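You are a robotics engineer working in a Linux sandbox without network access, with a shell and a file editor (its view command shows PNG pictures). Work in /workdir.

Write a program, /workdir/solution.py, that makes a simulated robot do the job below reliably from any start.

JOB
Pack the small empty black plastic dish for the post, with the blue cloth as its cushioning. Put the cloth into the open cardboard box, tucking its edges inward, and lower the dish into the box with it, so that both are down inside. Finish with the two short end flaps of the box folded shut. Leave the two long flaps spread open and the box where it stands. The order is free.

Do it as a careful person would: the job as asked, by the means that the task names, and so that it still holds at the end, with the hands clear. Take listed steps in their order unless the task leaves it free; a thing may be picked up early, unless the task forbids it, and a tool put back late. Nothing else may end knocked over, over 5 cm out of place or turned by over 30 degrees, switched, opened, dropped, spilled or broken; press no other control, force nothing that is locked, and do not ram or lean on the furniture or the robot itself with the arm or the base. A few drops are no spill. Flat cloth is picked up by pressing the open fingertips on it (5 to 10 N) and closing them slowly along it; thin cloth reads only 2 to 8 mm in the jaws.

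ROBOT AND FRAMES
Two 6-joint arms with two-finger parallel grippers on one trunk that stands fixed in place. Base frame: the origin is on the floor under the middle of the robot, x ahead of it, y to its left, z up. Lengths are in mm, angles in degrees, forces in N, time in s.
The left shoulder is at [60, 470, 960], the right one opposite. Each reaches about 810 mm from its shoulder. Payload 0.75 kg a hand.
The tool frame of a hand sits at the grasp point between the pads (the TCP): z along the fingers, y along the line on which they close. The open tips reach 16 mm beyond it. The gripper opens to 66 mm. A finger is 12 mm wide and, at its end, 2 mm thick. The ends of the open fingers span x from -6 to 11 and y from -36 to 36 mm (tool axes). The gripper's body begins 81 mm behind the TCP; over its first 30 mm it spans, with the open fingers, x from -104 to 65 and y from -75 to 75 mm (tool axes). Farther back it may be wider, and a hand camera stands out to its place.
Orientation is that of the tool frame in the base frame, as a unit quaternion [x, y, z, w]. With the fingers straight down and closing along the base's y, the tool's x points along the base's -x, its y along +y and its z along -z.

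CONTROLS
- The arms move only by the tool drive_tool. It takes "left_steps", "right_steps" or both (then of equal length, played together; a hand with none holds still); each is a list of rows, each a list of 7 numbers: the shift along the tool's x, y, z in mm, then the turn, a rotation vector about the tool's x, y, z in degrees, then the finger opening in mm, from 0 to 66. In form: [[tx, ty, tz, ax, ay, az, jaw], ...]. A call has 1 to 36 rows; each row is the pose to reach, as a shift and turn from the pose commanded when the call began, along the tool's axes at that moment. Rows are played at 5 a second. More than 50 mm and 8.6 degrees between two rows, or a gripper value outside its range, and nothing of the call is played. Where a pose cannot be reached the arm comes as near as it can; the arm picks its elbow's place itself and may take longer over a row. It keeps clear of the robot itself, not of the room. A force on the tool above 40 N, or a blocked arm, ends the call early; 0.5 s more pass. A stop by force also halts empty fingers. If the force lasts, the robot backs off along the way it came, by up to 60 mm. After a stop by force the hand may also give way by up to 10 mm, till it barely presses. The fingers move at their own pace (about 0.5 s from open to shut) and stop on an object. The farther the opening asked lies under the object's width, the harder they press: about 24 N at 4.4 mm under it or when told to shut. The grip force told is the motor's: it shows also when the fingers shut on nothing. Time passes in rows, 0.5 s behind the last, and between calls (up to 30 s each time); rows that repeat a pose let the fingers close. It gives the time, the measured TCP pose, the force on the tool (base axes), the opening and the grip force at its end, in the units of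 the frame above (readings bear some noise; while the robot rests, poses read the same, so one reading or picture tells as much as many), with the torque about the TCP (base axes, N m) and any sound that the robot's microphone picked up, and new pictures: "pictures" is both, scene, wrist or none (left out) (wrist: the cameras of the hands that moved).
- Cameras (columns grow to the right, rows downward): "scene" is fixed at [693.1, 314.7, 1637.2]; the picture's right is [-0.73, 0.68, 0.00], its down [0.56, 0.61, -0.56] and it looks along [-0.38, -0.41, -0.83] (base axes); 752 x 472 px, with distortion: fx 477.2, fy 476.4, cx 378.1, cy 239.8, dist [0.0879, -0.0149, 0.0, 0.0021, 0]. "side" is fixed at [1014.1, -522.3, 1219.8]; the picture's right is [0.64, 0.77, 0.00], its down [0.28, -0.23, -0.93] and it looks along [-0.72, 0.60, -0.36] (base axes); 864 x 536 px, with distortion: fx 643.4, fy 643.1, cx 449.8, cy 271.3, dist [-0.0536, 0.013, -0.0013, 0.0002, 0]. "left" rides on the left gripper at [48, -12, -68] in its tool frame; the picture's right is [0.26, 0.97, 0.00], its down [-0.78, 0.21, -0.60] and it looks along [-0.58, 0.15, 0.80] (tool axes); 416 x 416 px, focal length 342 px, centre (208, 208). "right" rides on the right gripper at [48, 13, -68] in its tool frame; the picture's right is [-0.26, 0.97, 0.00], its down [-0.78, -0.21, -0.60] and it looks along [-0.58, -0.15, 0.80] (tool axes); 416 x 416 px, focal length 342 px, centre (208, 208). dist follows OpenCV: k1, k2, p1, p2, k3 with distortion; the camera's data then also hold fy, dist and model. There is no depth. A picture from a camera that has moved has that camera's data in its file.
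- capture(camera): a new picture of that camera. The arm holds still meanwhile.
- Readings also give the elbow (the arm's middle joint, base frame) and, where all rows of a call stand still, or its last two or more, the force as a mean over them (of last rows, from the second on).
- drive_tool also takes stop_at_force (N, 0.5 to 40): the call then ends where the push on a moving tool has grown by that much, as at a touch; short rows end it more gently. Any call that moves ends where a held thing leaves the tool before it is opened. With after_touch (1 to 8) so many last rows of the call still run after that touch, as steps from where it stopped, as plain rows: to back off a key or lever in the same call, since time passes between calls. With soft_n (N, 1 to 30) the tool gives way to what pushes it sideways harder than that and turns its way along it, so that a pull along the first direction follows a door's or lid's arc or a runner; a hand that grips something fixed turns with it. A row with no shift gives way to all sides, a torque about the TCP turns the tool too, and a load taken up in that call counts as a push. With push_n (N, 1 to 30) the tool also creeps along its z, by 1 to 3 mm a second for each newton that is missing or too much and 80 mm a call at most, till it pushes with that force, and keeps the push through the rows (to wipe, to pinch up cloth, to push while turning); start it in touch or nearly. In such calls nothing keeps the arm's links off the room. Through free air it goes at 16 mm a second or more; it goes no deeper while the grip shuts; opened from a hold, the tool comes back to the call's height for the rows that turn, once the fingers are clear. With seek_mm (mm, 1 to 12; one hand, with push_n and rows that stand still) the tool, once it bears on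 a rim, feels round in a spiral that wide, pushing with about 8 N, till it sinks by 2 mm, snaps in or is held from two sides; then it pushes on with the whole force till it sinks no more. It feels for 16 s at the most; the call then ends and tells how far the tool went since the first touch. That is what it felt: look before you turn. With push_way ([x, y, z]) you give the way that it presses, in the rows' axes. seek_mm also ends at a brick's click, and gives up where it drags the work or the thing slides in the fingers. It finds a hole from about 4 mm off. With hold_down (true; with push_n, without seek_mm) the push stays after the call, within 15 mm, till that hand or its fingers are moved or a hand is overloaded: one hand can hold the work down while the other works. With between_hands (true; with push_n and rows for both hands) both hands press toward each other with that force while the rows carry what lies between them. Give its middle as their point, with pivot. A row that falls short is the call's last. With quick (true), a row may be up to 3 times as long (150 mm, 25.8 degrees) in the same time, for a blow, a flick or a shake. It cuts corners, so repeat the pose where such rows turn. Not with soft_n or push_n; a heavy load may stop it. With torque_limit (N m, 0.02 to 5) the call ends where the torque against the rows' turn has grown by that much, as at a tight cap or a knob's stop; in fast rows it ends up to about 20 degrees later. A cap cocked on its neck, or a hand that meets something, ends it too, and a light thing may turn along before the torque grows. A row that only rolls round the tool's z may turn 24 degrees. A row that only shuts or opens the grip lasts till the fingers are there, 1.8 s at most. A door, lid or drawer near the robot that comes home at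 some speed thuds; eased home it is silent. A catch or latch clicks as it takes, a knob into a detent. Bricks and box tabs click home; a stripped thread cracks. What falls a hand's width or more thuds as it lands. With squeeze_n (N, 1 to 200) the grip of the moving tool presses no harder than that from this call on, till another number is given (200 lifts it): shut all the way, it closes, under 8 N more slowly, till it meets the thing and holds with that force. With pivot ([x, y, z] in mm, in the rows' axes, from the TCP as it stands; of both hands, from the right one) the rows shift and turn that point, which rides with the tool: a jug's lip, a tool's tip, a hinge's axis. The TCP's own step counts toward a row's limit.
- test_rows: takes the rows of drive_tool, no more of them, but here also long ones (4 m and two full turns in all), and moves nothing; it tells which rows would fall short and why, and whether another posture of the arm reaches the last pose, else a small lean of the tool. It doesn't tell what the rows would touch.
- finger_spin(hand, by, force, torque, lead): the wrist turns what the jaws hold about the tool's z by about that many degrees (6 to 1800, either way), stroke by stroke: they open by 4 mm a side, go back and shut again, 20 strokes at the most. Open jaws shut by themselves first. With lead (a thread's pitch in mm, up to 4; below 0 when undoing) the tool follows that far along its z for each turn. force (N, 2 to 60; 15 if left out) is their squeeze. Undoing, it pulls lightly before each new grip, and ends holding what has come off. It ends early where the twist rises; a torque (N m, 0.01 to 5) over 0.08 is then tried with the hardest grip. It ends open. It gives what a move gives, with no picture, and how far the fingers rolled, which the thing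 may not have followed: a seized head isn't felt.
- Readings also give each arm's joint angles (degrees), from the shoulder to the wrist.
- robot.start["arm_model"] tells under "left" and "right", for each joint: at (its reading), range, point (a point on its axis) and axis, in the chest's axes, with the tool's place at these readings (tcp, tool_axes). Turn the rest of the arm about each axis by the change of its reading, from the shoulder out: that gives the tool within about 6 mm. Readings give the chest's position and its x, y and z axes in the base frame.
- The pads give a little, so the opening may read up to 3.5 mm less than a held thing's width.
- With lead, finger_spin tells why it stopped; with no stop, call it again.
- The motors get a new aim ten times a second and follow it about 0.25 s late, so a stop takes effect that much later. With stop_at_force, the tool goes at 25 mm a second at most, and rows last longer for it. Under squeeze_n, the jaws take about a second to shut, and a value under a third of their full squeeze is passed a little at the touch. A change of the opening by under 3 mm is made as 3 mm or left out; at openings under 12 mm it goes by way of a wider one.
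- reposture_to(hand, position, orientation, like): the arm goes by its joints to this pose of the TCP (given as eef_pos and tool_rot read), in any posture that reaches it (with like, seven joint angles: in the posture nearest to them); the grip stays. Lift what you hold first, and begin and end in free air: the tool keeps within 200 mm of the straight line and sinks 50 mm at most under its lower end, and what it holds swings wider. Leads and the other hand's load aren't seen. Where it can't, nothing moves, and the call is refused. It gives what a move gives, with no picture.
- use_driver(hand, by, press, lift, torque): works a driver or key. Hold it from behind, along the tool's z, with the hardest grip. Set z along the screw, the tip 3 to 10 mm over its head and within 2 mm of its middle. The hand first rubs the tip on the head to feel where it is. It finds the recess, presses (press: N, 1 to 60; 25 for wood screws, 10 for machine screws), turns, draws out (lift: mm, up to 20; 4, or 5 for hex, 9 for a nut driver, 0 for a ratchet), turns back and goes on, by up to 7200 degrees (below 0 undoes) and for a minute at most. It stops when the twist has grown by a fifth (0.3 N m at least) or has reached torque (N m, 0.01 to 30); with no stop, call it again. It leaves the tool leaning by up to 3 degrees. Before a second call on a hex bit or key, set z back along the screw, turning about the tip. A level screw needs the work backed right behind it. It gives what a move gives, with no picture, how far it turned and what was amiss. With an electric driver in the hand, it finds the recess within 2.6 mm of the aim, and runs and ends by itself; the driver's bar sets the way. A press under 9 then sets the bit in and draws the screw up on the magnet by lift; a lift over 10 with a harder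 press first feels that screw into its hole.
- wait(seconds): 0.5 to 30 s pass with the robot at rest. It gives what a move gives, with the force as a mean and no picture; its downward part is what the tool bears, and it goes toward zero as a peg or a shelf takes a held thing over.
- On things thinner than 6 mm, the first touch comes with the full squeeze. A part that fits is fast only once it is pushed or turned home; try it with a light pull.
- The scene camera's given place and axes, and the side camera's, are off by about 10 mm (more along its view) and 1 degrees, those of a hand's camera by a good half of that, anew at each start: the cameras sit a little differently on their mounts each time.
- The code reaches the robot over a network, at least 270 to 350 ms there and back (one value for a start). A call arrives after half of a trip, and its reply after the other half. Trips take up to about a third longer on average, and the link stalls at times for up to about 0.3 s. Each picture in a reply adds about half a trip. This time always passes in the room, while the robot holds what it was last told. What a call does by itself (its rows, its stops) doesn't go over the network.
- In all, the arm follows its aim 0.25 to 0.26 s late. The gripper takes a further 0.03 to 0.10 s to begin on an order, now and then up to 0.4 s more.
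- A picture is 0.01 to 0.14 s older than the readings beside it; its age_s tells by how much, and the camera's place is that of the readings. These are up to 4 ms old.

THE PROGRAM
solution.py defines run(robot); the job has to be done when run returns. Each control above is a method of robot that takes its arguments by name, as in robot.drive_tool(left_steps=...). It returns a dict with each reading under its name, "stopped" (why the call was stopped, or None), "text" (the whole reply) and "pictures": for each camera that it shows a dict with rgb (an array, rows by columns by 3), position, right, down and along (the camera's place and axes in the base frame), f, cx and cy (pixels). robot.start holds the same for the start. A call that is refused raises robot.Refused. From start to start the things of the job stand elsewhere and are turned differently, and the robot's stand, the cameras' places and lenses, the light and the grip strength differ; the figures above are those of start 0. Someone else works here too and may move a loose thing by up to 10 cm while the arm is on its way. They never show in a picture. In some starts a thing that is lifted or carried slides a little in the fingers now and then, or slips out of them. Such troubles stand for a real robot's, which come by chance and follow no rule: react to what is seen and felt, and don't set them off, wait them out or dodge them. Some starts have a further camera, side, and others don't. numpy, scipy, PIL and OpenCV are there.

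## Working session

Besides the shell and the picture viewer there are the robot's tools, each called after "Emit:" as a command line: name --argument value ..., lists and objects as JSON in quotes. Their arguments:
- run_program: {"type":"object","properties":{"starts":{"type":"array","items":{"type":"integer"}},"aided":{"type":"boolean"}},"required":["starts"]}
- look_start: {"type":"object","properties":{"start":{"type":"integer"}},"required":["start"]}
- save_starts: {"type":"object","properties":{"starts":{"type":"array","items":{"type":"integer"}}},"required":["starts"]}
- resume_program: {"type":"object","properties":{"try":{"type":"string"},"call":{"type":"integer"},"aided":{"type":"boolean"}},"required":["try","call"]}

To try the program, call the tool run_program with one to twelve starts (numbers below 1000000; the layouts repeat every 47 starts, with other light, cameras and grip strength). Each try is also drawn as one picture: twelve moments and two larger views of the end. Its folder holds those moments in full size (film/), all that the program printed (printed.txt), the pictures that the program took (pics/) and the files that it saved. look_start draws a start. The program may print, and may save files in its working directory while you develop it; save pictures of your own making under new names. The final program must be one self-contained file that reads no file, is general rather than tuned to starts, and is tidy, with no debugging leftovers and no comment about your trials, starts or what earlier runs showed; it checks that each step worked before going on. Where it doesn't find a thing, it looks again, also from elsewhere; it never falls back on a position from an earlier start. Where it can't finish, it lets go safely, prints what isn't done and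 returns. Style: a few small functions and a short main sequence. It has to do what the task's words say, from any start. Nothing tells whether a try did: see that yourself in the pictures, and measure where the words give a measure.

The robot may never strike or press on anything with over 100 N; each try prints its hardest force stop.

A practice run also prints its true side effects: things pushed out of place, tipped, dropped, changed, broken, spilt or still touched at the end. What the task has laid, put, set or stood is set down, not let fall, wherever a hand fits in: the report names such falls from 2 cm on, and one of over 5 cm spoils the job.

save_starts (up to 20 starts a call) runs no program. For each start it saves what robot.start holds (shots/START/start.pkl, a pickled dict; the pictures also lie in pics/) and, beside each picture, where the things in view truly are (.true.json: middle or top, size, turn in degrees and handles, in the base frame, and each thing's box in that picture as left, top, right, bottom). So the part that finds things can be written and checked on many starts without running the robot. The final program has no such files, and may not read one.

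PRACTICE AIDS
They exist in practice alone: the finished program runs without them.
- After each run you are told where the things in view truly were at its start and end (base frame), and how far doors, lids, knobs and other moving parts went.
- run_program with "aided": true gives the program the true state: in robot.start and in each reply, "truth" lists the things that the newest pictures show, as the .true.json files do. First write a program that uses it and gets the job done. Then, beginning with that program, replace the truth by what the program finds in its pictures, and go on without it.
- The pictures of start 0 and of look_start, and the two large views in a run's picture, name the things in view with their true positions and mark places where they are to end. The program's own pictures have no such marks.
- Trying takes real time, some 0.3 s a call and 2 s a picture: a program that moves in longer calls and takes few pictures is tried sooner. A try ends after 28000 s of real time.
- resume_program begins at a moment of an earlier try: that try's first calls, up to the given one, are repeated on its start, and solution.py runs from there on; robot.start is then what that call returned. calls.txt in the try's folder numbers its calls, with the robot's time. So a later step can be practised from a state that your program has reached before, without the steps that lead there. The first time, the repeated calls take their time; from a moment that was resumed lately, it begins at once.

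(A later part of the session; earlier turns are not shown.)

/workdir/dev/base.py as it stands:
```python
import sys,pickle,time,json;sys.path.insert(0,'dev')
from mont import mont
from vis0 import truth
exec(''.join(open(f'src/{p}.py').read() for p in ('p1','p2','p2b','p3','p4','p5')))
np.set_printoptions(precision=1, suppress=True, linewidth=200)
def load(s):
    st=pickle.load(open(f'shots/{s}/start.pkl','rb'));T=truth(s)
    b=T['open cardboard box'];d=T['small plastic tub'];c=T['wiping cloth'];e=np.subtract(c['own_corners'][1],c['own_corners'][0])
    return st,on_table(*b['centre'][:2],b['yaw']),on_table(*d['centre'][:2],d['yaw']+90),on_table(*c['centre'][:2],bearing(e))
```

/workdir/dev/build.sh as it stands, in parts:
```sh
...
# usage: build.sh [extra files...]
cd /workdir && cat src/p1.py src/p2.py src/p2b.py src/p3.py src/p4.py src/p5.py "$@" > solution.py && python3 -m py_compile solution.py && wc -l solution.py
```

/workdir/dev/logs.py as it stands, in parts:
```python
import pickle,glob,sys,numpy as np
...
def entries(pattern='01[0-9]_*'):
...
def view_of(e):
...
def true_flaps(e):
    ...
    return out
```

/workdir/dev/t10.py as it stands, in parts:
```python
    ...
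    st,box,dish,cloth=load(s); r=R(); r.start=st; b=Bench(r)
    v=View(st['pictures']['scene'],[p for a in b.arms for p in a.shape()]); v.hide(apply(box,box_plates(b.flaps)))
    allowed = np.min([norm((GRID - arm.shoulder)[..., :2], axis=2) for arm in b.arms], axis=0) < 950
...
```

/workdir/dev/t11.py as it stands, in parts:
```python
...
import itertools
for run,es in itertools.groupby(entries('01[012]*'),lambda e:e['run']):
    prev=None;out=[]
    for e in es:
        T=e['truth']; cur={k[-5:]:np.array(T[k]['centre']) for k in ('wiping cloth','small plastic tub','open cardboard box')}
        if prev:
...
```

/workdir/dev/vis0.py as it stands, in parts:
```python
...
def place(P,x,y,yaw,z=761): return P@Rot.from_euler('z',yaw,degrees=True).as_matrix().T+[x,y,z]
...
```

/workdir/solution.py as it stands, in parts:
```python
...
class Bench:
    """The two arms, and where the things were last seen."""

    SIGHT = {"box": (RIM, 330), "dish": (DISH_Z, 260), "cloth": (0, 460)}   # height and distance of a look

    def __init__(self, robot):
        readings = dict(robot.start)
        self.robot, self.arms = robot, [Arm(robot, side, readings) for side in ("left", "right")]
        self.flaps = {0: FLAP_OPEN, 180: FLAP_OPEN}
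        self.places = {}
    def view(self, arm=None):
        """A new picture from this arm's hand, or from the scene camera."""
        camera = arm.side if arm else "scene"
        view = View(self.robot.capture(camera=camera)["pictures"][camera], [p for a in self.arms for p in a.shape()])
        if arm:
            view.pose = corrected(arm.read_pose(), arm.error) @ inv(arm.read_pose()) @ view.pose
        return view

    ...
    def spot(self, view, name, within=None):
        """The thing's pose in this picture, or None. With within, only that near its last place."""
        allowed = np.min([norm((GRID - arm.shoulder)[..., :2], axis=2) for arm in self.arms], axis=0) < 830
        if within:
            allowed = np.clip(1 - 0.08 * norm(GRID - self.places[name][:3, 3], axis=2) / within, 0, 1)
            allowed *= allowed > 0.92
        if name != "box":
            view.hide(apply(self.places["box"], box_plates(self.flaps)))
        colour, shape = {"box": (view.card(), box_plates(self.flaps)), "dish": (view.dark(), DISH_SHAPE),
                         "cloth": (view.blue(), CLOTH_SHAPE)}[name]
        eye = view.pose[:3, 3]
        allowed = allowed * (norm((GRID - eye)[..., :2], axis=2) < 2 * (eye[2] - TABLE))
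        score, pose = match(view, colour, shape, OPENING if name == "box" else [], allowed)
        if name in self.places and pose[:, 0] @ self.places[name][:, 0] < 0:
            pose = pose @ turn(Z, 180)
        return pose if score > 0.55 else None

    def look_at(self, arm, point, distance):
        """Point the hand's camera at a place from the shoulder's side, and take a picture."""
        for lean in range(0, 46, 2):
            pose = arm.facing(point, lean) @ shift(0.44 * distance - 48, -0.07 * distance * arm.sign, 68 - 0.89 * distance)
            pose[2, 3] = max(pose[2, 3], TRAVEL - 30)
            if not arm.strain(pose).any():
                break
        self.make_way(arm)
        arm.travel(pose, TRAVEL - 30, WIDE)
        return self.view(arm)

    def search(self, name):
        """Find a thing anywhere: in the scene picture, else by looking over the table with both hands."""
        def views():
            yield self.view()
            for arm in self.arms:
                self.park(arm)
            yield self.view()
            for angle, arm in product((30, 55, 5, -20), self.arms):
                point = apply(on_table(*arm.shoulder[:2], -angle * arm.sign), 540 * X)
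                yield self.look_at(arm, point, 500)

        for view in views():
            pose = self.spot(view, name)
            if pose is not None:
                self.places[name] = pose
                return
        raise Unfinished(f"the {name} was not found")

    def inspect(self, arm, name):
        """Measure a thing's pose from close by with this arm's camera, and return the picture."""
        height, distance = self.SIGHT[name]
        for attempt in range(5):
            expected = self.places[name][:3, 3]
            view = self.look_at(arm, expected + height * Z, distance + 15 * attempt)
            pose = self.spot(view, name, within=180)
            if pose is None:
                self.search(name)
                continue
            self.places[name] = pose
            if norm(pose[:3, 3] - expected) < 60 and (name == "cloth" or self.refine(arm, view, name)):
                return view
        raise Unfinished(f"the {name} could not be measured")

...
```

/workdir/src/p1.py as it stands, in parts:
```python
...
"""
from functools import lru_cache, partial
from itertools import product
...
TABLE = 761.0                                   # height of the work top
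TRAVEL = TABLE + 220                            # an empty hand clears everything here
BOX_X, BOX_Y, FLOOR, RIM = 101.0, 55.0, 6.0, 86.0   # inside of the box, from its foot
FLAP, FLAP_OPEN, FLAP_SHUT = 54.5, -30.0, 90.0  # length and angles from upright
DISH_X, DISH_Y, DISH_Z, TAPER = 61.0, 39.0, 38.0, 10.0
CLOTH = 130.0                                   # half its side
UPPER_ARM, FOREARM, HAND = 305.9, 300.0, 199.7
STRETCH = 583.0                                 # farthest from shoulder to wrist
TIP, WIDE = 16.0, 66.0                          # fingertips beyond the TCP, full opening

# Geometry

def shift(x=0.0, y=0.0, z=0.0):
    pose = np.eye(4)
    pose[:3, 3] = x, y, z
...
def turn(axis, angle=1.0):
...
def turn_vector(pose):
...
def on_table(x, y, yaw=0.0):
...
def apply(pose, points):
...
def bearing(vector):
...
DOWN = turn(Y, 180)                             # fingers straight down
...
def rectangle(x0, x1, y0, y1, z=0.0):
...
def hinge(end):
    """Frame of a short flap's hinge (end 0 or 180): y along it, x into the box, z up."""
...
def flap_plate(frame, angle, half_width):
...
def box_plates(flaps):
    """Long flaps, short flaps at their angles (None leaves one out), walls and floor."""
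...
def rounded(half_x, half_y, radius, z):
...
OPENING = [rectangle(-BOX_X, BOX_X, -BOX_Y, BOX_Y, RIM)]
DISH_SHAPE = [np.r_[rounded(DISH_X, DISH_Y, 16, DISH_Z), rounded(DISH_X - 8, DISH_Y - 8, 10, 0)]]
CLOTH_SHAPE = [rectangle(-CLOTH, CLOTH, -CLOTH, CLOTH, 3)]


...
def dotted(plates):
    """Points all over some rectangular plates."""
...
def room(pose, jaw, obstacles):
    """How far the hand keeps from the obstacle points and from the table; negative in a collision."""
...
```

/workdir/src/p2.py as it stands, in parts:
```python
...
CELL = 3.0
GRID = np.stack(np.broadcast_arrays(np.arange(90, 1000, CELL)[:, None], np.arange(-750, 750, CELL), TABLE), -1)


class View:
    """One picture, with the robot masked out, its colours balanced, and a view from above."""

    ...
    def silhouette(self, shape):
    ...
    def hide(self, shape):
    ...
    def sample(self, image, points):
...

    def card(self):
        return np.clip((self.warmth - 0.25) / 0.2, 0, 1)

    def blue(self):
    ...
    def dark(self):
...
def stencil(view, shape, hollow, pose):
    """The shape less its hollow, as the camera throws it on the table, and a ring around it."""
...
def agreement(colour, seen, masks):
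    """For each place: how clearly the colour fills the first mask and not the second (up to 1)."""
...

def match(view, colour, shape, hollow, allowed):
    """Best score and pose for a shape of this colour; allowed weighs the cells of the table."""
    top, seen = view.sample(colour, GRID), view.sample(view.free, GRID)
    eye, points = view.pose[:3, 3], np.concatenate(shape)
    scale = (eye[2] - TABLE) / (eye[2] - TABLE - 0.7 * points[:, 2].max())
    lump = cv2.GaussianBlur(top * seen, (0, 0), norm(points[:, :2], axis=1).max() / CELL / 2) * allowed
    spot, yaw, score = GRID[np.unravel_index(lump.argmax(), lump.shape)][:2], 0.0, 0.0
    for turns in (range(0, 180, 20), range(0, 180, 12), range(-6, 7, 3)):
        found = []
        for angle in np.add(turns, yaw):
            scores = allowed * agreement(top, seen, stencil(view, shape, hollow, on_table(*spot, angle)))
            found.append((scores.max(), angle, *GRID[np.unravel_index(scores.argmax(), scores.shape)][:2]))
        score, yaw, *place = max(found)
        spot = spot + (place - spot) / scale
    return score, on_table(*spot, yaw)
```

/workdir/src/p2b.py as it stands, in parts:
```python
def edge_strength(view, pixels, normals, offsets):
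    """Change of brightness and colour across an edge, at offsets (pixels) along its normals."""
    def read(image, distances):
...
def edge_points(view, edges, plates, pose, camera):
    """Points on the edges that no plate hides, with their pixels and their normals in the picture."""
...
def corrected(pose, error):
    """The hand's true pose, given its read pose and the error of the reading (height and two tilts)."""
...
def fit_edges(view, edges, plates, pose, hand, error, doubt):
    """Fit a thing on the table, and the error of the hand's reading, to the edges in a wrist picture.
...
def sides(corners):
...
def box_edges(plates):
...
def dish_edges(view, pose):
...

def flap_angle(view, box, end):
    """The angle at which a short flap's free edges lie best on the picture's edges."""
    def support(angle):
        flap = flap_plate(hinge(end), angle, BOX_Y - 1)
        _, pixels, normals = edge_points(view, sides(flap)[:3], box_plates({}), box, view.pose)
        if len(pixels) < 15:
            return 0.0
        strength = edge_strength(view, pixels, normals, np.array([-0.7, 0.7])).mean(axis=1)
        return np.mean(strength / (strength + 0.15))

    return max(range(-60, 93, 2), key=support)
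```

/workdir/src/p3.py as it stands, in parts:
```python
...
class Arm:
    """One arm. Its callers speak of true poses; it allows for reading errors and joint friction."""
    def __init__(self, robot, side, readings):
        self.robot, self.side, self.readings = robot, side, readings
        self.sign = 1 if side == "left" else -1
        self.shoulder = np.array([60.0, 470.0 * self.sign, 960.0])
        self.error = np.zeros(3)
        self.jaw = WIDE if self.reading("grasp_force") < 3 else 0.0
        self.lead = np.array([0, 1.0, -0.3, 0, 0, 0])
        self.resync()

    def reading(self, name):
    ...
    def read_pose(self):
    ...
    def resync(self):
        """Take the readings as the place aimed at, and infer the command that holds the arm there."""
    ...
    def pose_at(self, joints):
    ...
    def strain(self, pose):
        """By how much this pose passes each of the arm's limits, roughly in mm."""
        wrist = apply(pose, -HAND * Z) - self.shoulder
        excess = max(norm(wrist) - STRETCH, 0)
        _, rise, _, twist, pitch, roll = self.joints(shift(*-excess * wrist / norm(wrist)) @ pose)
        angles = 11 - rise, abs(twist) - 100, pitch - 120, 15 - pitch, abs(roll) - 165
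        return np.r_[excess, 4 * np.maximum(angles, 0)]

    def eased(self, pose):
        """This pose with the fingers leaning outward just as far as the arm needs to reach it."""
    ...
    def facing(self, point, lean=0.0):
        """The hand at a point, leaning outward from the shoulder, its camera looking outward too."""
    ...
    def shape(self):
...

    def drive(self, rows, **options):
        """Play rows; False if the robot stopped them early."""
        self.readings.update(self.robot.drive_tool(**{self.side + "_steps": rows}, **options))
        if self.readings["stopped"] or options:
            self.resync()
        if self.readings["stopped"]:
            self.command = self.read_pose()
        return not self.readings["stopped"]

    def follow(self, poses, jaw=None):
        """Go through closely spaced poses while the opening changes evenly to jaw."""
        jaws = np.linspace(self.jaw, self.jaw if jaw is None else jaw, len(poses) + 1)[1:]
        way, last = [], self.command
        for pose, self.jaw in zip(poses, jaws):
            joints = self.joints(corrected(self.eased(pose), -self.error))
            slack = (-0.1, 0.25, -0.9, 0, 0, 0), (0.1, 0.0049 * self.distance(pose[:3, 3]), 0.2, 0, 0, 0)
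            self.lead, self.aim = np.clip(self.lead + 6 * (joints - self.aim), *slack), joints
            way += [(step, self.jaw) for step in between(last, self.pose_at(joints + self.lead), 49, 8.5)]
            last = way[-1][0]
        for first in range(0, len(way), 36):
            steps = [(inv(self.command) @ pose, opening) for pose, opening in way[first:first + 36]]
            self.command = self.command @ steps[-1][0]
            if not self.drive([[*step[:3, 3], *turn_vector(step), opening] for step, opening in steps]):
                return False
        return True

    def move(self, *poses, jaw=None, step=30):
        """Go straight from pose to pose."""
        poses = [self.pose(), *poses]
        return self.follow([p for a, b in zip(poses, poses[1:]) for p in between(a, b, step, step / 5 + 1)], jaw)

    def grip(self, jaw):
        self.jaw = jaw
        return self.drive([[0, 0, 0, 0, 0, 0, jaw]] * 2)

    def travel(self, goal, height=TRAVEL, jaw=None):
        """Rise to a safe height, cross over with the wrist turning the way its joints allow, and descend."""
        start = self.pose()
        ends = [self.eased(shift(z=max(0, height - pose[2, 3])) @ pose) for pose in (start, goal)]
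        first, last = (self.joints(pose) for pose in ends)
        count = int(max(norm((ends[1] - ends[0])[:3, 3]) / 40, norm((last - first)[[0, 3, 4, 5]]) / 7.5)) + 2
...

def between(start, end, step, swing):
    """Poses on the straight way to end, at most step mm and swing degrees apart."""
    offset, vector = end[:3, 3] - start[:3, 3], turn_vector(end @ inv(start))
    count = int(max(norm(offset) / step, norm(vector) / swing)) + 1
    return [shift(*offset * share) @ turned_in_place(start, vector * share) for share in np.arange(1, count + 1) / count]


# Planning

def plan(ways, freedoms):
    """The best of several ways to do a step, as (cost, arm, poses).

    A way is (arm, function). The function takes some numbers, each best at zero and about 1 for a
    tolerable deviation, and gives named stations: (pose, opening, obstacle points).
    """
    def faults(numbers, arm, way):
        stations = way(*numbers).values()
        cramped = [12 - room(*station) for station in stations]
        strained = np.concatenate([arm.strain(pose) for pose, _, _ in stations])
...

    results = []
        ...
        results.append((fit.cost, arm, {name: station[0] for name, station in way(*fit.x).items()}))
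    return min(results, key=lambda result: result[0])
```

```bash
cd /workdir; python3 - <<'E'
import re
def sub(path, a, b):
    s=open(path).read(); assert s.count(a)==1,(path,a,s.count(a)); open(path,'w').write(s.replace(a,b))
# p1
sub('src/p1.py','''CLOTH_SHAPE = [rectangle(-CLOTH, CLOTH, -CLOTH, CLOTH, 3)]
''','''DISH_FLOOR = [rounded(DISH_X - 14, DISH_Y - 14, 8, 0)]      # glossy, so not always dark
''')
sub('src/p1.py','''CLOTH = 130.0                                   # half its side
''','''CLOTH = 260.0                                   # its side
SHOULDERS = {"left": np.array([60.0, 470.0, 960.0]), "right": np.array([60.0, -470.0, 960.0])}
''')
sub('src/p1.py','''

# Geometry
''','''

class Mishap(Exception):
    """Something went wrong that another attempt may put right."""


# Geometry
''')
# p2
sub('src/p2.py','''TABLE), -1)


class View''','''TABLE), -1)
REACH = np.min([norm((GRID - shoulder)[..., :2], axis=2) for shoulder in SHOULDERS.values()], axis=0)


class View''')
sub('src/p2.py','''    def card(self):''','''    def from_above(self, image):
        """The image thrown on the table's cells, as far as the camera sees them steeply enough."""
        eye = self.pose[:3, 3]
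        return self.sample(image, GRID) * (norm((GRID - eye)[..., :2], axis=2) < 2.5 * (eye[2] - TABLE))

    def card(self):''')
s=open('src/p2.py').read()
s=s[:s.index('def match(')]+'''def match(view, colour, shape, hollow, allowed, yaw=None):
    """Best score and pose for a shape of this colour; allowed weighs the cells of the table."""
    top, seen = view.from_above(colour), view.from_above(view.free)
    eye, points = view.pose[:3, 3], np.concatenate(shape)
    scale = (eye[2] - TABLE) / (eye[2] - TABLE - 0.7 * points[:, 2].max())
    lump = cv2.GaussianBlur(top * seen, (0, 0), norm(points[:, :2], axis=1).max() / CELL / 2) * allowed
    spot, score = GRID[np.unravel_index(lump.argmax(), lump.shape)][:2], 0.0
    for turns in (range(0, 180, 20), range(0, 180, 12), range(-6, 7, 3)) if yaw is None else [[0]] * 4:
        found = []
        for angle in np.add(turns, yaw or 0):
            scores = allowed * agreement(top, seen, stencil(view, shape, hollow, on_table(*spot, angle)))
            found.append((scores.max(), angle, *GRID[np.unravel_index(scores.argmax(), scores.shape)][:2]))
        score, yaw, *place = max(found)
        spot = spot + (place - spot) / scale
    return score, on_table(*spot, yaw)


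def largest_blob(mask, thinnest):
    solid = cv2.morphologyEx(np.uint8(mask), cv2.MORPH_OPEN, np.ones((thinnest, thinnest)))
    _, labels, stats, _ = cv2.connectedComponentsWithStats(solid)
    return (labels == np.r_[0, stats[1:, cv2.CC_STAT_AREA]].argmax()) & (solid > 0)


def blue_patch(view):
    """The cells of the table that the cloth covers."""
    return largest_blob((view.from_above(view.blue() * view.free) > 0.5) & (REACH < 980), 7)
'''
open('src/p2.py','w').write(s)
# p2b
s=open('src/p2b.py').read()
s=s[:s.index('def flap_angle(')]+'''def flap_angle(view, box, end, expected):
    """The angle at which a short flap shows as an even area with clear free edges."""
    def clarity(edges):
        _, pixels, normals = edge_points(view, edges, box_plates({}), box, view.pose)
        if len(pixels) < 6:
            return 0.0
        strength = edge_strength(view, pixels, normals, np.array([-0.7, 0.7])).mean(axis=1)
        return np.mean(strength / (strength + 0.15))

    def support(angle):
        flap = flap_plate(hinge(end), angle, BOX_Y - 1)
        face = apply(box, dotted([0.75 * flap + 0.25 * flap.mean(axis=0)]))[None]
        light = view.sample(view.light, face)[view.sample(view.free, face) > 0.99]
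        if len(light) < 8:
            return 0.0
        likelihood = 1 + 0.3 * np.exp(-((angle - expected) / 15) ** 2)
        return likelihood * (clarity(sides(flap)[1:2]) + clarity(sides(flap)[0:3:2])) / (1 + light.std() / 0.05)

    return max(range(-82, 93, 2), key=support)


def share_of_opening(view, box, colour):
    inside = view.silhouette(apply(box, OPENING)) * view.free > 0
    return colour[inside].mean()


def overhang(view, box, headroom):
    """The share of the cloth seen outside the box's opening, and where that is, in the box's frame."""
    cloth = largest_blob(view.blue() > 0.5, 3)
    inside = rectangle(-BOX_X - 5, BOX_X + 5, -BOX_Y - 5, BOX_Y + 5, RIM)
    outside = cloth & (view.silhouette([apply(box, np.r_[inside, inside + headroom * Z])]) == 0)
    points = dotted([rectangle(-BOX_X - 60, BOX_X + 60, -BOX_Y - 60, BOX_Y + 60, RIM + 5)])
    return outside.sum() / max(cloth.sum(), 1), points[view.sample(outside, apply(box, points)[None])[0] > 0.5]
'''
open('src/p2b.py','w').write(s)
# p3
sub('src/p3.py','''        self.sign = 1 if side == "left" else -1
        self.shoulder = np.array([60.0, 470.0 * self.sign, 960.0])
        self.error = np.zeros(3)
        self.jaw = WIDE if self.reading("grasp_force") < 3 else 0.0
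''','''        self.shoulder, self.sign = SHOULDERS[side], np.sign(SHOULDERS[side][1])
        self.error, self.jaw, self.picked_at = np.zeros(3), WIDE, None
''')
sub('src/p3.py','angles = 11 - rise, abs(twist) - 100, pitch - 120, 15 - pitch, abs(roll) - 165','angles = 13 - rise, abs(twist) - 100, pitch - 120, 22 - pitch, abs(roll) - 145')
s=open('src/p3.py').read()
a=s.index('    def drive('); b=s.index('def between(')
s=s[:a]+'''    def drive(self, rows, **options):
        """Play rows; False if the robot stopped them early."""
        self.readings.update(self.robot.drive_tool(**{self.side + "_steps": rows}, **options))
        if self.readings["stopped"] or options:
            self.resync()
        if self.readings["stopped"]:
            self.command = self.read_pose()
        return not self.readings["stopped"]

    def follow(self, poses, jaw=None):
        """Go through closely spaced poses while the opening changes evenly to jaw."""
        jaws = np.linspace(self.jaw, self.jaw if jaw is None else jaw, len(poses) + 1)[1:]
        way, last = [], self.command
        for pose, self.jaw in zip(poses, jaws):
            joints = self.joints(corrected(self.eased(pose), -self.error))
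            slack = (-0.1, 0.25, -0.9, 0, 0, 0), (0.1, 0.0049 * self.distance(pose[:3, 3]), 0.2, 0, 0, 0)
            self.lead, self.aim = np.clip(self.lead + 6 * (joints - self.aim), *slack), joints
            way += [(step, self.jaw) for step in between(last, self.pose_at(joints + self.lead), 49, 8.5)]
            last = way[-1][0]
        for first in range(0, len(way), 36):
            steps = [(inv(self.command) @ pose, opening) for pose, opening in way[first:first + 36]]
            self.command = self.command @ steps[-1][0]
            if not self.drive([[*step[:3, 3], *turn_vector(step), opening] for step, opening in steps]):
                raise Mishap(self.readings["stopped"])
        miss = inv(self.read_pose()) @ self.pose_at(self.aim)
        if norm(miss[:3, 3]) > 30 or norm(turn_vector(miss)) > 10:
            self.resync()
            raise Mishap(f"the {self.side} hand did not arrive")

    def move(self, *poses, jaw=None, step=30):
        """Go straight from pose to pose."""
        poses = [self.pose(), *poses]
        self.follow([p for a, b in zip(poses, poses[1:]) for p in between(a, b, step, step / 5 + 1)], jaw)

    def travel(self, goal, height=TRAVEL, jaw=None):
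        """Rise to a safe height, cross over with the wrist turning the way its joints allow, and descend."""
        start = self.pose()
        ends = [self.eased(shift(z=max(0, height - pose[2, 3])) @ pose) for pose in (start, goal)]
        first, last = (self.joints(pose) for pose in ends)
        count = int(max(norm((ends[1] - ends[0])[:3, 3]) / 40, norm((last - first)[[0, 3, 4, 5]]) / 7.5)) + 2
        crossing = [self.pose_at(joints) for joints in np.linspace(first, last, count)]
        for pose, point in zip(crossing, np.linspace(ends[0][:3, 3], ends[1][:3, 3], count)):
            pose[:3, 3] = point
        self.follow(between(start, ends[0], 35, 7) + crossing[1:] + between(ends[1], goal, 35, 7), jaw)
        self.command = self.pose_at(self.joints(self.read_pose()) + self.lead)

    def grip(self, jaw):
        self.jaw = jaw
        self.drive([[0, 0, 0, 0, 0, 0, jaw]] * 2)

    def press(self, force, jaws):
        """Press straight down for one row per opening."""
        self.jaw = jaws[-1]
        way = self.command[:3, :3].T @ -Z
        self.drive([[0, 0, 0, 0, 0, 0, jaw] for jaw in jaws], push_n=force, push_way=way.tolist())

    def holds(self):
        return self.jaw == 0 and self.reading("opening") > 0.8

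    def confirm_hold(self, name):
        if not self.holds():
            raise Mishap(f"the {name} is not in the fingers")

    def release(self, jaw):
        """Open a little and draw the fingers out."""
        self.picked_at = None
        self.grip(max(jaw, self.jaw))
        drawn = self.pose() @ shift(z=-40)
        self.move(drawn, shift(z=60) @ drawn, step=15)


'''+s[b:]
s=s.replace('''    def faults(numbers, arm, way):
        stations = way(*numbers).values()
''','''    def faults(numbers, arm, way):
        stations = way(*numbers).values()
''')
open('src/p3.py','w').write(s)
E
cat > src/p4.py <<'E'


# Finding the things

class Bench:
    """The two arms, and where the things were last seen."""

    SIGHT = {"box": (RIM, 330), "dish": (DISH_Z, 260), "cloth": (0, 460)}   # height and distance of a look

    def __init__(self, robot):
        readings = dict(robot.start)
        self.robot, self.arms = robot, [Arm(robot, side, readings) for side in SHOULDERS]
        self.flaps = {0: FLAP_OPEN, 180: FLAP_OPEN}
        self.places = {}

    def view(self, arm=None):
        """A new picture from this arm's hand, or from the scene camera."""
        camera = arm.side if arm else "scene"
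        view = View(self.robot.capture(camera=camera)["pictures"][camera], [p for a in self.arms for p in a.shape()])
        if arm:
            view.pose = corrected(arm.read_pose(), arm.error) @ inv(arm.read_pose()) @ view.pose
        return view

    def obstacles(self, without=None):
        flaps = {end: angle for end, angle in self.flaps.items() if end != without}
        return apply(self.places["box"], dotted(box_plates(flaps)))

    def nearest_arm(self, *names):
        for name in names:
            if name not in self.places:
                self.search(name)
        return min(self.arms, key=lambda arm: max(arm.distance(self.places[name][:3, 3]) for name in names))

    def park(self, arm):
        rest = arm.facing(arm.shoulder + (220, -60 * arm.sign, 130))
        if norm((arm.pose() - rest)[:3, 3]) > 30:
            arm.travel(rest, jaw=WIDE)

    def clear_hands(self):
        """Put back what a hand still carries, let go, and take both hands out of the way."""
        for arm in self.arms:
            try:
                if arm.holds() and arm.picked_at is not None:
                    arm.travel(arm.picked_at)
                if arm.pose()[2, 3] < TRAVEL - 40:
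                    arm.release(20)
                self.park(arm)
            except (Mishap, self.robot.Refused):
                arm.reposture()

    def spot(self, view, name, within=None, yaw=None):
        """The thing's pose in this picture, or None. With within, only that near its last place."""
        if name != "box":
            view.hide(apply(self.places["box"], box_plates(self.flaps)))
        if name == "cloth":
            cells = GRID[blue_patch(view)]
            return shift(*cells.mean(axis=0)) if len(cells) * CELL ** 2 > 0.1 * CLOTH ** 2 else None
        allowed = REACH < 830
        if within:
            distance = norm(GRID - self.places[name][:3, 3], axis=2) / within
            allowed = (distance < 1) * (1 - 0.08 * distance)
        looks = (view.card(), box_plates(self.flaps), OPENING) if name == "box" else (view.dark(), DISH_SHAPE, DISH_FLOOR)
        score, pose = match(view, *looks, allowed, yaw)
        if name in self.places and pose[:, 0] @ self.places[name][:, 0] < 0:
            pose = pose @ turn(Z, 180)
        return pose if score > 0.55 else None

    def look_at(self, arm, point, distance):
        """Point the hand's camera at a place from the shoulder's side, and take a picture."""
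        for lean in range(0, 46, 2):
            pose = arm.facing(point, lean) @ shift(0.44 * distance - 48, -0.07 * distance * arm.sign, 68 - 0.89 * distance)
            pose[2, 3] = max(pose[2, 3], TRAVEL - 30)
            if not arm.strain(pose).any():
                break
        self.park(next(other for other in self.arms if other is not arm))
        arm.travel(pose, TRAVEL - 30, WIDE)
        return self.view(arm)

    def search(self, name):
        """Find a thing anywhere: in the scene picture, else by looking over the table with both hands."""
        def views():
            yield self.view()
            for arm in self.arms:
                self.park(arm)
            yield self.view()
            for angle, arm in product((30, 55, 5, -20), self.arms):
                point = apply(on_table(*arm.shoulder[:2], -angle * arm.sign), 540 * X)
                yield self.look_at(arm, point, 500)

        for view in views():
            pose = self.spot(view, name)
            if pose is not None:
                self.places[name] = pose
                return
        raise Mishap(f"the {name} was not found")

    def inspect(self, arm, name, along_it=0):
        """Measure a thing's pose from close by with this arm's camera, and return the picture."""
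        height, distance = self.SIGHT[name]
        for attempt in range(5):
            expected = self.places[name]
            view = self.look_at(arm, apply(expected, (along_it, 0, height)), distance + 15 * attempt)
            pose = self.spot(view, name, within=180)
            if pose is None:
                self.search(name)
                continue
            self.places[name] = pose
            if norm((pose - expected)[:3, 3]) < 60 and (name == "cloth" or self.refine(arm, view, name)):
                return view
        raise Mishap(f"the {name} could not be measured")

    def refine(self, arm, view, name):
        pose, plates = self.places[name], box_plates(self.flaps) if name == "box" else []
        edges, doubt = (box_edges(plates), (10, 3, 3)) if name == "box" else (dish_edges(view, pose), (2, 0.5, 0.5))
        pose, error, share = fit_edges(view, edges, plates, pose, arm.read_pose(), arm.error, doubt)
        if share > 0.5:
            self.places[name], arm.error = pose, error
        return share > 0.5
E
cat > src/p5.py <<'E'


# The cloth

INSET, FACE = 25.0, 0
LAYING = (-50, 245), (15, 210), (50, 150), (75, 95), (75, 72)    # along the box and above its foot


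def cloth_holds(view):
    """For each edge of the cloth: a frame just inside its middle (x outward), and how low it hangs from there."""
    patch = blue_patch(view)
    corners = cv2.boxPoints(cv2.minAreaRect(np.float32(GRID[patch][:, :2])))
    solid = GRID[cv2.erode(np.uint8(patch | (view.from_above(view.free) < 1)), np.ones((9, 9))) > 0][:, :2]
    crumpled = max(1 - cv2.contourArea(corners) / CLOTH ** 2, 0)
    for a, b in sides(corners):
        outward = (a + b) / 2 - corners.mean(axis=0)
        wanted = (a + b) / 2 - INSET * outward / norm(outward)
        point = solid[norm(solid - wanted, axis=1).argmin()]
        yield on_table(*point, bearing(outward)), norm(corners - point, axis=1).max() + crumpled * CLOTH / 2


def cloth_ways(bench, arm, holds):
    """Pinch the cloth at an edge and lay it out along the box: that makes the flattest bed."""
    obstacles = bench.obstacles()

    def way(hold, hang, flip, end, y, skew, lean, pitch, tilt):
        pinch = hold @ shift(0, 15 * y, 3) @ turn(Z, flip + 15 * skew) @ turn(Y, 25 * lean) @ DOWN @ shift(z=-TIP)
        lane, hand = bench.places["box"] @ turn(Z, end), turn([15 * tilt, 15 * pitch, 0]) @ turn(Z, flip + FACE) @ DOWN
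        return {"pinch": (pinch, WIDE, obstacles), "laid": (lane @ shift(75, 0, 72) @ hand, 20, obstacles),
                "high": (arm.eased(lane @ shift(-40, 0, RIM + hang + 35) @ hand), 0, obstacles)}

    return [(arm, partial(way, *hold, flip, end)) for hold, flip, end in product(holds, (0, 180), (0, 180))]


def lay_cloth(bench):
    arm = bench.nearest_arm("box", "cloth")
    bench.inspect(arm, "box")
    _, poses = plan(cloth_ways(bench, arm, list(cloth_holds(bench.inspect(arm, "cloth")))), 5)
    pinch, laid = poses["pinch"], poses["laid"]
    arm.travel(shift(z=70) @ pinch)
    arm.move(shift(z=8) @ pinch)
    arm.press(7, [WIDE] * 10 + list(np.linspace(62, 0, 16)) + [0, 0])
    arm.grip(0)
    arm.confirm_hold("cloth")
    arm.picked_at = shift(z=20) @ pinch
    lane = bench.places["box"] @ turn(Z, 0 if apply(inv(bench.places["box"]), laid[:3, 3])[0] > 0 else 180)

    def at(x, y, z):
        return shift(*apply(lane, (x, y, z)) - laid[:3, 3]) @ laid

    high = poses["high"][2, 3] - TABLE
    arm.travel(at(-40, 0, high), TABLE + high + 25)
    arm.confirm_hold("cloth")
    arm.move(*(at(-40, y, high - 80) for y in (0, 60, -60, 0)), at(-100, 0, high - RIM - 30), step=25)
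    arm.move(*(at(x, 0, min(z, high - RIM - 55)) for x, z in LAYING), step=20)
    arm.release(20)


def tuck_ways(bench, point):
    """Push the cloth down along the inside of the wall that it hangs over."""
    obstacles, inside = bench.obstacles(), np.clip(point[:2], (25 - BOX_X, 22 - BOX_Y), (BOX_X - 25, BOX_Y - 22))

    def way(arm, yaw, pitch, tilt):
        down = bench.places["box"] @ shift(*inside, FLOOR + 22) @ turn([12 * tilt, 12 * pitch, 0]) @ turn(Z, yaw) @ DOWN
        return {"down": (down @ shift(z=-TIP), 0, obstacles), "above": (arm.eased(down @ shift(z=-140)), 0, obstacles)}

    return [(choice[0], partial(way, *choice)) for choice in product(bench.arms, range(0, 360, 90))]


def tuck_cloth(bench):
    """Tuck in whatever hangs over the rim."""
    arm = bench.nearest_arm("box")
    for _ in range(4):
        _, points = overhang(bench.inspect(arm, "box"), bench.places["box"], 15)
        if len(points) < 3:
            return
        farthest = points[(np.abs(points[:, :2]) - (BOX_X, BOX_Y)).max(axis=1).argmax()]
        _, poses = plan([way for way in tuck_ways(bench, farthest) if way[0] is arm], 2)
        arm.travel(poses["above"], jaw=0)
        arm.move(poses["down"], poses["above"], step=12)


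def cloth_in_box(bench):
    """The share of the cloth that is seen inside the box."""
    view, box = bench.inspect(bench.nearest_arm("box"), "box"), bench.places["box"]
    return 1 - overhang(view, box, 25)[0] if share_of_opening(view, box, view.blue()) > 0.1 else 0.0


def pack_cloth(bench):
    if cloth_in_box(bench) < 0.5:
        lay_cloth(bench)
    tuck_cloth(bench)
    if cloth_in_box(bench) < 0.95:
        raise Mishap("the cloth is not all in the box")


# The dish

def dish_ways(bench, arms):
    """Pinch one of the dish's walls so that the same hand can also set it down in the box."""
    box, dish, obstacles = bench.places["box"], bench.places["dish"], bench.obstacles()

    def way(arm, wall, flip, yaw, lean, tilt, x, y, pitch, roll, skew):
        rim = turn(Z, wall) @ shift((DISH_Y if wall % 180 else DISH_X) - 3.5, 0, DISH_Z - 5)
        hand = turn(X, 15 * lean) @ DOWN @ turn(Z, flip)
        pinch = dish @ rim @ turn(Y, TAPER + 8 * tilt) @ hand
        seat = box @ shift(8 * x, 4 * y, FLOOR + 16) @ turn([7 * roll, 7 * pitch, 4 * skew]) @ turn(Z, yaw)
        seated = seat @ rim @ turn(Y, TAPER) @ hand
        return {"above": (arm.eased(pinch @ shift(z=-55)), 44, obstacles), "pinch": (pinch, 44, obstacles),
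                "over": (arm.eased(shift(z=45) @ seated), 4, obstacles), "seated": (seated, 14, obstacles)}

    return [(choice[0], partial(way, *choice)) for choice in product(arms, (0, 90, 180, 270), (90, -90), (0, 180))]


def lower_dish(bench):
    bench.search("dish")
    arm, _ = plan(dish_ways(bench, bench.arms), 7)
    bench.inspect(arm, "box")
    bench.inspect(arm, "dish")
    _, poses = plan(dish_ways(bench, [arm]), 7)
    arm.travel(poses["above"], TRAVEL - 30)
    expected = bench.places["dish"]
    seen = bench.spot(bench.view(arm), "dish", within=100, yaw=bearing(expected[:, 0]))
    if seen is None or norm((seen - expected)[:3, 3]) > 25:
        raise Mishap("the dish is no longer under the hand")
    pinch = shift(*(seen - expected)[:3, 3]) @ poses["pinch"]
    arm.move(pinch @ shift(z=-35), pinch, jaw=44, step=15)
    arm.grip(0)
    arm.confirm_hold("dish")
    arm.picked_at = pinch
    arm.move(shift(z=50) @ pinch, step=15)
    arm.travel(shift(z=125) @ poses["seated"], TRAVEL - 30)
    arm.confirm_hold("dish")
    arm.move(poses["seated"], step=12)
    arm.release(14)


def dish_in_box(bench):
    view = bench.inspect(bench.nearest_arm("box"), "box")
    return share_of_opening(view, bench.places["box"], np.abs(view.warmth) < 0.18) > 0.22


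def pack_dish(bench):
    if not dish_in_box(bench):
        lower_dish(bench)
    if not dish_in_box(bench):
        raise Mishap("the dish is not in the box")


# The flaps

def on_flap(frame, angle, radius, side, hand):
    """The fingertips at a radius along the flap, pointing at its hinge; side is toward its outer face."""
    return frame @ turn(Y, angle) @ shift(-side, 0, radius) @ hand @ shift(z=-TIP)


def flap_ways(bench, arms, end):
    """Pinch the flap and turn it well past upright, since a mere push would slide the light box; then press it."""
    frame, obstacles, angle = bench.places["box"] @ hinge(end), bench.obstacles(without=end), bench.flaps[end]

    def way(arm, flip, lean, first, last, y):
        at, hand = frame @ shift(y=12 * y), turn(X, 15 * lean) @ DOWN @ turn(Z, flip)
        start, stop = min(angle + 30, 0) + 12 * first, 42 + 5 * last
        side = 0.68 * FLAP * np.sin(np.radians(start - angle))
        return {"above": (arm.eased(on_flap(at, start, 70, side, hand)), WIDE, obstacles),
                "astride": (on_flap(at, start, 16, side, hand), WIDE, obstacles),
                "pinched": (on_flap(at, start, 16, 0, hand), 0, obstacles),
                "halfway": (on_flap(at, (start + stop) / 2, 16, 0, hand), 0, obstacles),
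                "turned": (on_flap(at, stop, 16, 0, hand), 0, obstacles),
                "drawn": (arm.eased(on_flap(at, stop, 75, 6, hand)), 20, obstacles),
                "pressed": (at @ shift(34, 0, 1) @ turn(Y, 12 * first) @ hand @ shift(z=-TIP), 0, obstacles)}

    return [(choice[0], partial(way, *choice)) for choice in product(arms, (90, -90))]


def measure_flap(bench, arm, end):
    view = bench.inspect(arm, "box", along_it=hinge(end)[0, 3] * 0.7)
    bench.flaps[end] = flap_angle(view, bench.places["box"], end, bench.flaps[end])
    return bench.flaps[end]


def fold_flap(bench, end):
    """Fold a short flap, unless it is shut already; True if it then is."""
    arm, _ = plan(flap_ways(bench, bench.arms, end), 4)
    if measure_flap(bench, arm, end) > FLAP_SHUT - 8:
        return True
    _, poses = plan(flap_ways(bench, [arm], end), 4)
    if bench.flaps[end] < 35:
        arm.travel(poses["above"])
        arm.move(poses["astride"], step=15)
        arm.move(poses["pinched"], jaw=0, step=2)
        arm.confirm_hold("flap")
        arm.move(poses["halfway"], poses["turned"], step=20)
        arm.grip(20)
        arm.move(poses["drawn"], step=15)
    axes = (bench.places["box"] @ hinge(end))[:3, :3]
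    over, *down, up = (shift(*axes @ (u, 0, w)) @ poses["pressed"] for u, w in ((-14, 74), (-14, 29), (-4, 15), (0, 2), (0, 70)))
    arm.travel(over, over[2, 3] if bench.flaps[end] < 35 else TRAVEL, jaw=0)
    arm.move(*down, step=10)
    arm.press(3, [0] * 6)
    arm.move(up)
    bench.flaps[end] = FLAP_SHUT
    return measure_flap(bench, arm, end) > FLAP_SHUT - 8


def fold_flaps(bench):
    if not all([fold_flap(bench, end) for end in bench.flaps]):
        raise Mishap("a short flap is not shut")


# The job

def persist(bench, step):
    """Try a step a few times over; True once it has worked."""
    for _ in range(4):
        try:
            step(bench)
            return True
        except (Mishap, bench.robot.Refused) as trouble:
            print(f"Trouble: {trouble}")
            bench.clear_hands()
    return False


def run(robot):
    bench = Bench(robot)
    to_do = [("putting the cloth into the box", pack_cloth), ("lowering the dish into the box", pack_dish),
             ("folding the short flaps shut", fold_flaps)]
    while to_do and persist(bench, to_do[0][1]):
        del to_do[0]
    bench.clear_hands()
    print("Not done: " + ", ".join(name for name, _ in to_do) if to_do else "Packed.")
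E
python3 - <<'E'
def sub(path, a, b):
    s=open(path).read(); assert s.count(a)==1,(path,a,s.count(a)); open(path,'w').write(s.replace(a,b))
sub('/workdir/src/p3.py','''    def grip(self, jaw):''','''    def reposture(self):
        """Go back by the joints to the posture that the arm started in."""
        position, orientation, like = (self.robot.start[f"{self.side}_{name}"] for name in ("eef_pos", "tool_rot", "joint angles"))
        with suppress(self.robot.Refused):
            self.readings.update(self.robot.reposture_to(hand=self.side, position=position, orientation=orientation, like=like))
        self.resync()

    def grip(self, jaw):''')
sub('/workdir/src/p1.py','from functools import','from contextlib import suppress\nfrom functools import')
sub('/workdir/src/p3.py','''    return min(results, key=lambda result: result[0])''','''    return min(results, key=lambda result: result[0])[1:]''')
sub('/workdir/src/p3.py','as (cost, arm, poses)','as (arm, poses)')
E
cat dev/t4.py | head -40
```

```text
exec(open('dev/base.py').read())
class R: pass
def desc(r,obs):
    c,arm,P=r
    return '%5.1f %s '%(c,arm.side[0])+' '.join('%s %d/%d/%d'%(k[:4],room(p,14,obs),arm.strain(p).max(),np.degrees(np.arccos(-p[2,2]))) for k,p in P.items() if k in('pinch','laid','seated','astride','turned'))
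for s in range(int(sys.argv[1]),int(sys.argv[2])):
    st,B,D,C=load(s);t0=time.time();r=R();r.start=st;b=Bench(r);b.places=dict(box=B,dish=D,cloth=C)
    c=plan(cloth_ways(b,b.nearest_arm('cloth','box')),5)
    print(s,'C',desc(c,b.obstacles()),'off %d'%norm((apply(c[2]['pinch'],TIP*Z)-C[:3,3])[:2]),'| D',desc(plan(dish_ways(b,b.arms),7),b.obstacles()),*['| F '+desc(plan(flap_ways(b,b.arms,e),4),b.obstacles(e)) for e in (0,180)],'%.0fs'%(time.time()-t0))
```

```bash
cd /workdir; cat > dev/t4.py <<'E'
exec(open('dev/base.py').read().replace("load(s)","load(s)"))
exec(open('src/p3.py').read().split('# Planning')[1].replace("[1:]\n","\n"))
class R: pass
def desc(r,obs):
    c,arm,P=r
    return '%4.1f %s room%d str%d lean%d'%(c,arm.side[0],min(room(p,14,obs) for p in P.values()),max(arm.strain(p).max() for p in P.values()),max(np.degrees(np.arccos(-p[2,2])) for k,p in P.items() if k in('pinch','laid','seated','astride')))
for s in range(int(sys.argv[1]),int(sys.argv[2])):
    st,B,D,C=load(s);t0=time.time();r=R();r.start=st;b=Bench(r);b.places=dict(box=B,dish=D,cloth=C)
    holds=[(C@turn(Z,e)@shift(105),268) for e in (0,90,180,270)]
    res=[plan(cloth_ways(b,b.nearest_arm('cloth','box'),holds),5),plan(dish_ways(b,b.arms),7)]+[plan(flap_ways(b,b.arms,e),4) for e in (0,180)]
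    if max(x[0] for x in res)>4: print(s,*[n+' '+desc(x,o)+' |' for n,x,o in zip('CDFF',res,(b.obstacles(),b.obstacles(),b.obstacles(0),b.obstacles(180))) if x[0]>4],'%.0fs'%(time.time()-t0))
E
(python3 dev/t4.py 0 24 > /tmp/a.txt 2>&1 &  python3 dev/t4.py 24 47 > /tmp/b.txt 2>&1; wait); cat /tmp/a.txt /tmp/b.txt
```

```text
4 D  5.6 l room6 str4 lean19 | 2s
6 D  4.7 l room8 str0 lean25 | 2s
13 D  4.6 l room7 str1 lean24 | 3s
14 C  6.1 l room11 str4 lean40 | 3s
15 D  5.0 l room11 str4 lean22 | 2s
16 D  4.2 l room10 str4 lean17 | 3s
18 D  5.9 l room9 str1 lean21 | 2s
21 D  9.3 l room8 str4 lean18 | 2s
23 D  5.4 l room7 str3 lean15 | 2s
26 D 14.0 l room10 str4 lean25 | 2s
28 D  6.4 l room8 str4 lean24 | 2s
34 D  5.3 l room6 str3 lean19 | 3s
40 D  5.9 l room5 str4 lean19 | 2s
43 D  8.2 l room2 str4 lean21 | 3s
```

```bash
cd /workdir/dev; cat > t12.py <<'E'
from logs import *
import itertools
bad=[]
for run,es in itertools.groupby(entries('01[012]*'),lambda e:e['run']):
    out=[]
    for e in es:
        if not(e.get('box') and 'fit' in e): continue
        v=view_of(e); B=e['fit']; T=e['truth']; tf=true_flaps(e)
        if max(tf.values())<0:
            c=norm(np.subtract(T['wiping cloth']['centre'],T['open cardboard box']['centre'])[:2])<80; d=norm(np.subtract(T['small plastic tub']['centre'],T['open cardboard box']['centre'])[:2])<80
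            s=f"{'C' if c else ''}{'D' if d else ''}:b{share_of_opening(v,B,v.blue())*100:.0f} n{share_of_opening(v,B,np.abs(v.warmth)<.18)*100:.0f}"
            if c and not d: s+=f" o{overhang(v,B,15)[0]*100:.1f}/{len(overhang(v,B,15)[1])}/{overhang(v,B,25)[0]*100:.1f}"
            if c or d or not out: out.append(s)
        for end in tf:
            if v.sample(v.free,apply(B,dotted([flap_plate(hinge(end),tf[end],54)]))[None]).mean()>.8:
                for ex in (-30,90):
                    if ex==-30 and tf[end]>0: continue
                    a=flap_angle(v,B,end,ex)
                    if abs(a-tf[end])>(5 if tf[end]>60 else 12): bad.append((run[4:],e['tag'][:3],ex,tf[end],a))
    print(run[4:],' | '.join(out))
print(bad)
E
python3 t12.py
```

```text
start0 :b0 n0 | C:b47 n4 o0.0/0/0.0
start4 :b0 n0 | C:b43 n4 o0.0/0/0.0 | C:b38 n7 o0.0/0/0.0 | CD:b3 n52 | CD:b18 n42
start19 :b0 n0 | C:b53 n4 o0.0/0/0.0 | C:b55 n7 o0.0/0/0.0 | CD:b8 n50
start36 :b0 n0 | C:b42 n3 o0.0/0/0.0 | C:b35 n3 o0.0/0/0.0 | CD:b25 n33
start39 :b0 n0 | C:b41 n4 o0.0/0/0.0 | C:b32 n4 o0.0/0/0.0 | CD:b23 n26
start4 :b0 n0 | C:b54 n3 o0.0/0/0.0 | C:b44 n4 o0.0/0/0.0 | C:b46 n4 o0.0/0/0.0
start5 :b0 n0 | C:b38 n6 o0.0/0/0.0 | C:b42 n5 o0.0/0/0.0 | CD:b6 n44
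start7 :b0 n0 | C:b51 n5 o0.0/0/0.0 | C:b49 n4 o0.0/0/0.0 | CD:b9 n48
start1 :b0 n0 | D:b0 n40 | D:b0 n36 | D:b0 n33
start10 :b0 n0 | C:b53 n4 o0.0/0/0.0 | C:b55 n4 o0.0/0/0.0 | CD:b14 n52 | CD:b14 n51
start11 :b0 n0 | C:b53 n4 o0.0/0/0.0 | C:b56 n7 o0.0/0/0.0 | CD:b12 n49 | CD:b12 n48
start12 :b0 n0 | D:b0 n37 | D:b0 n37
start13 :b0 n0 | C:b54 n4 o0.0/0/0.0 | C:b54 n4 o0.0/0/0.0 | CD:b10 n51 | CD:b16 n43 | CD:b22 n39 | CD:b22 n39 | CD:b22 n40
start14 :b0 n0 | D:b0 n38 | D:b0 n37
start15 :b0 n0 | C:b38 n5 o0.0/0/0.0 | C:b36 n3 o0.0/0/0.0 | CD:b9 n41 | CD:b19 n45
start16 :b0 n0 | C:b43 n3 o0.0/0/0.0 | C:b35 n3 o0.0/0/0.0 | CD:b19 n38 | CD:b19 n38
start3 :b0 n0 | C:b51 n3 o0.0/0/0.0 | C:b50 n4 o0.0/0/0.0 | C:b51 n4 o0.0/0/0.0 | C:b51 n3 o0.0/0/0.0
start6 :b0 n0 | C:b48 n3 o0.0/0/0.0 | C:b45 n4 o0.0/0/0.0 | CD:b21 n36 | CD:b33 n30
start8 :b0 n0 | C:b50 n5 o0.0/0/0.0 | C:b48 n4 o0.0/0/0.0 | CD:b23 n40 | CD:b23 n40
start9 :b0 n0 | C:b46 n3 o0.0/0/0.0 | C:b37 n4 o0.0/0/0.0 | CD:b21 n37 | CD:b23 n39
[('start1', '067', 90, -30.1, 18), ('start11', '064', 90, 76.4, 86), ('start11', '066', 90, 76.4, 88), ('start11', '080', 90, 76.4, 84), ('start13', '076', -30, -54.3, -30), ('start16', '061', 90, 78.1, 86), ('start16', '063', 90, 78.1, 84), ('start16', '074', 90, 78.3, 86), ('start3', '029', 90, -30.1, -44)]
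```

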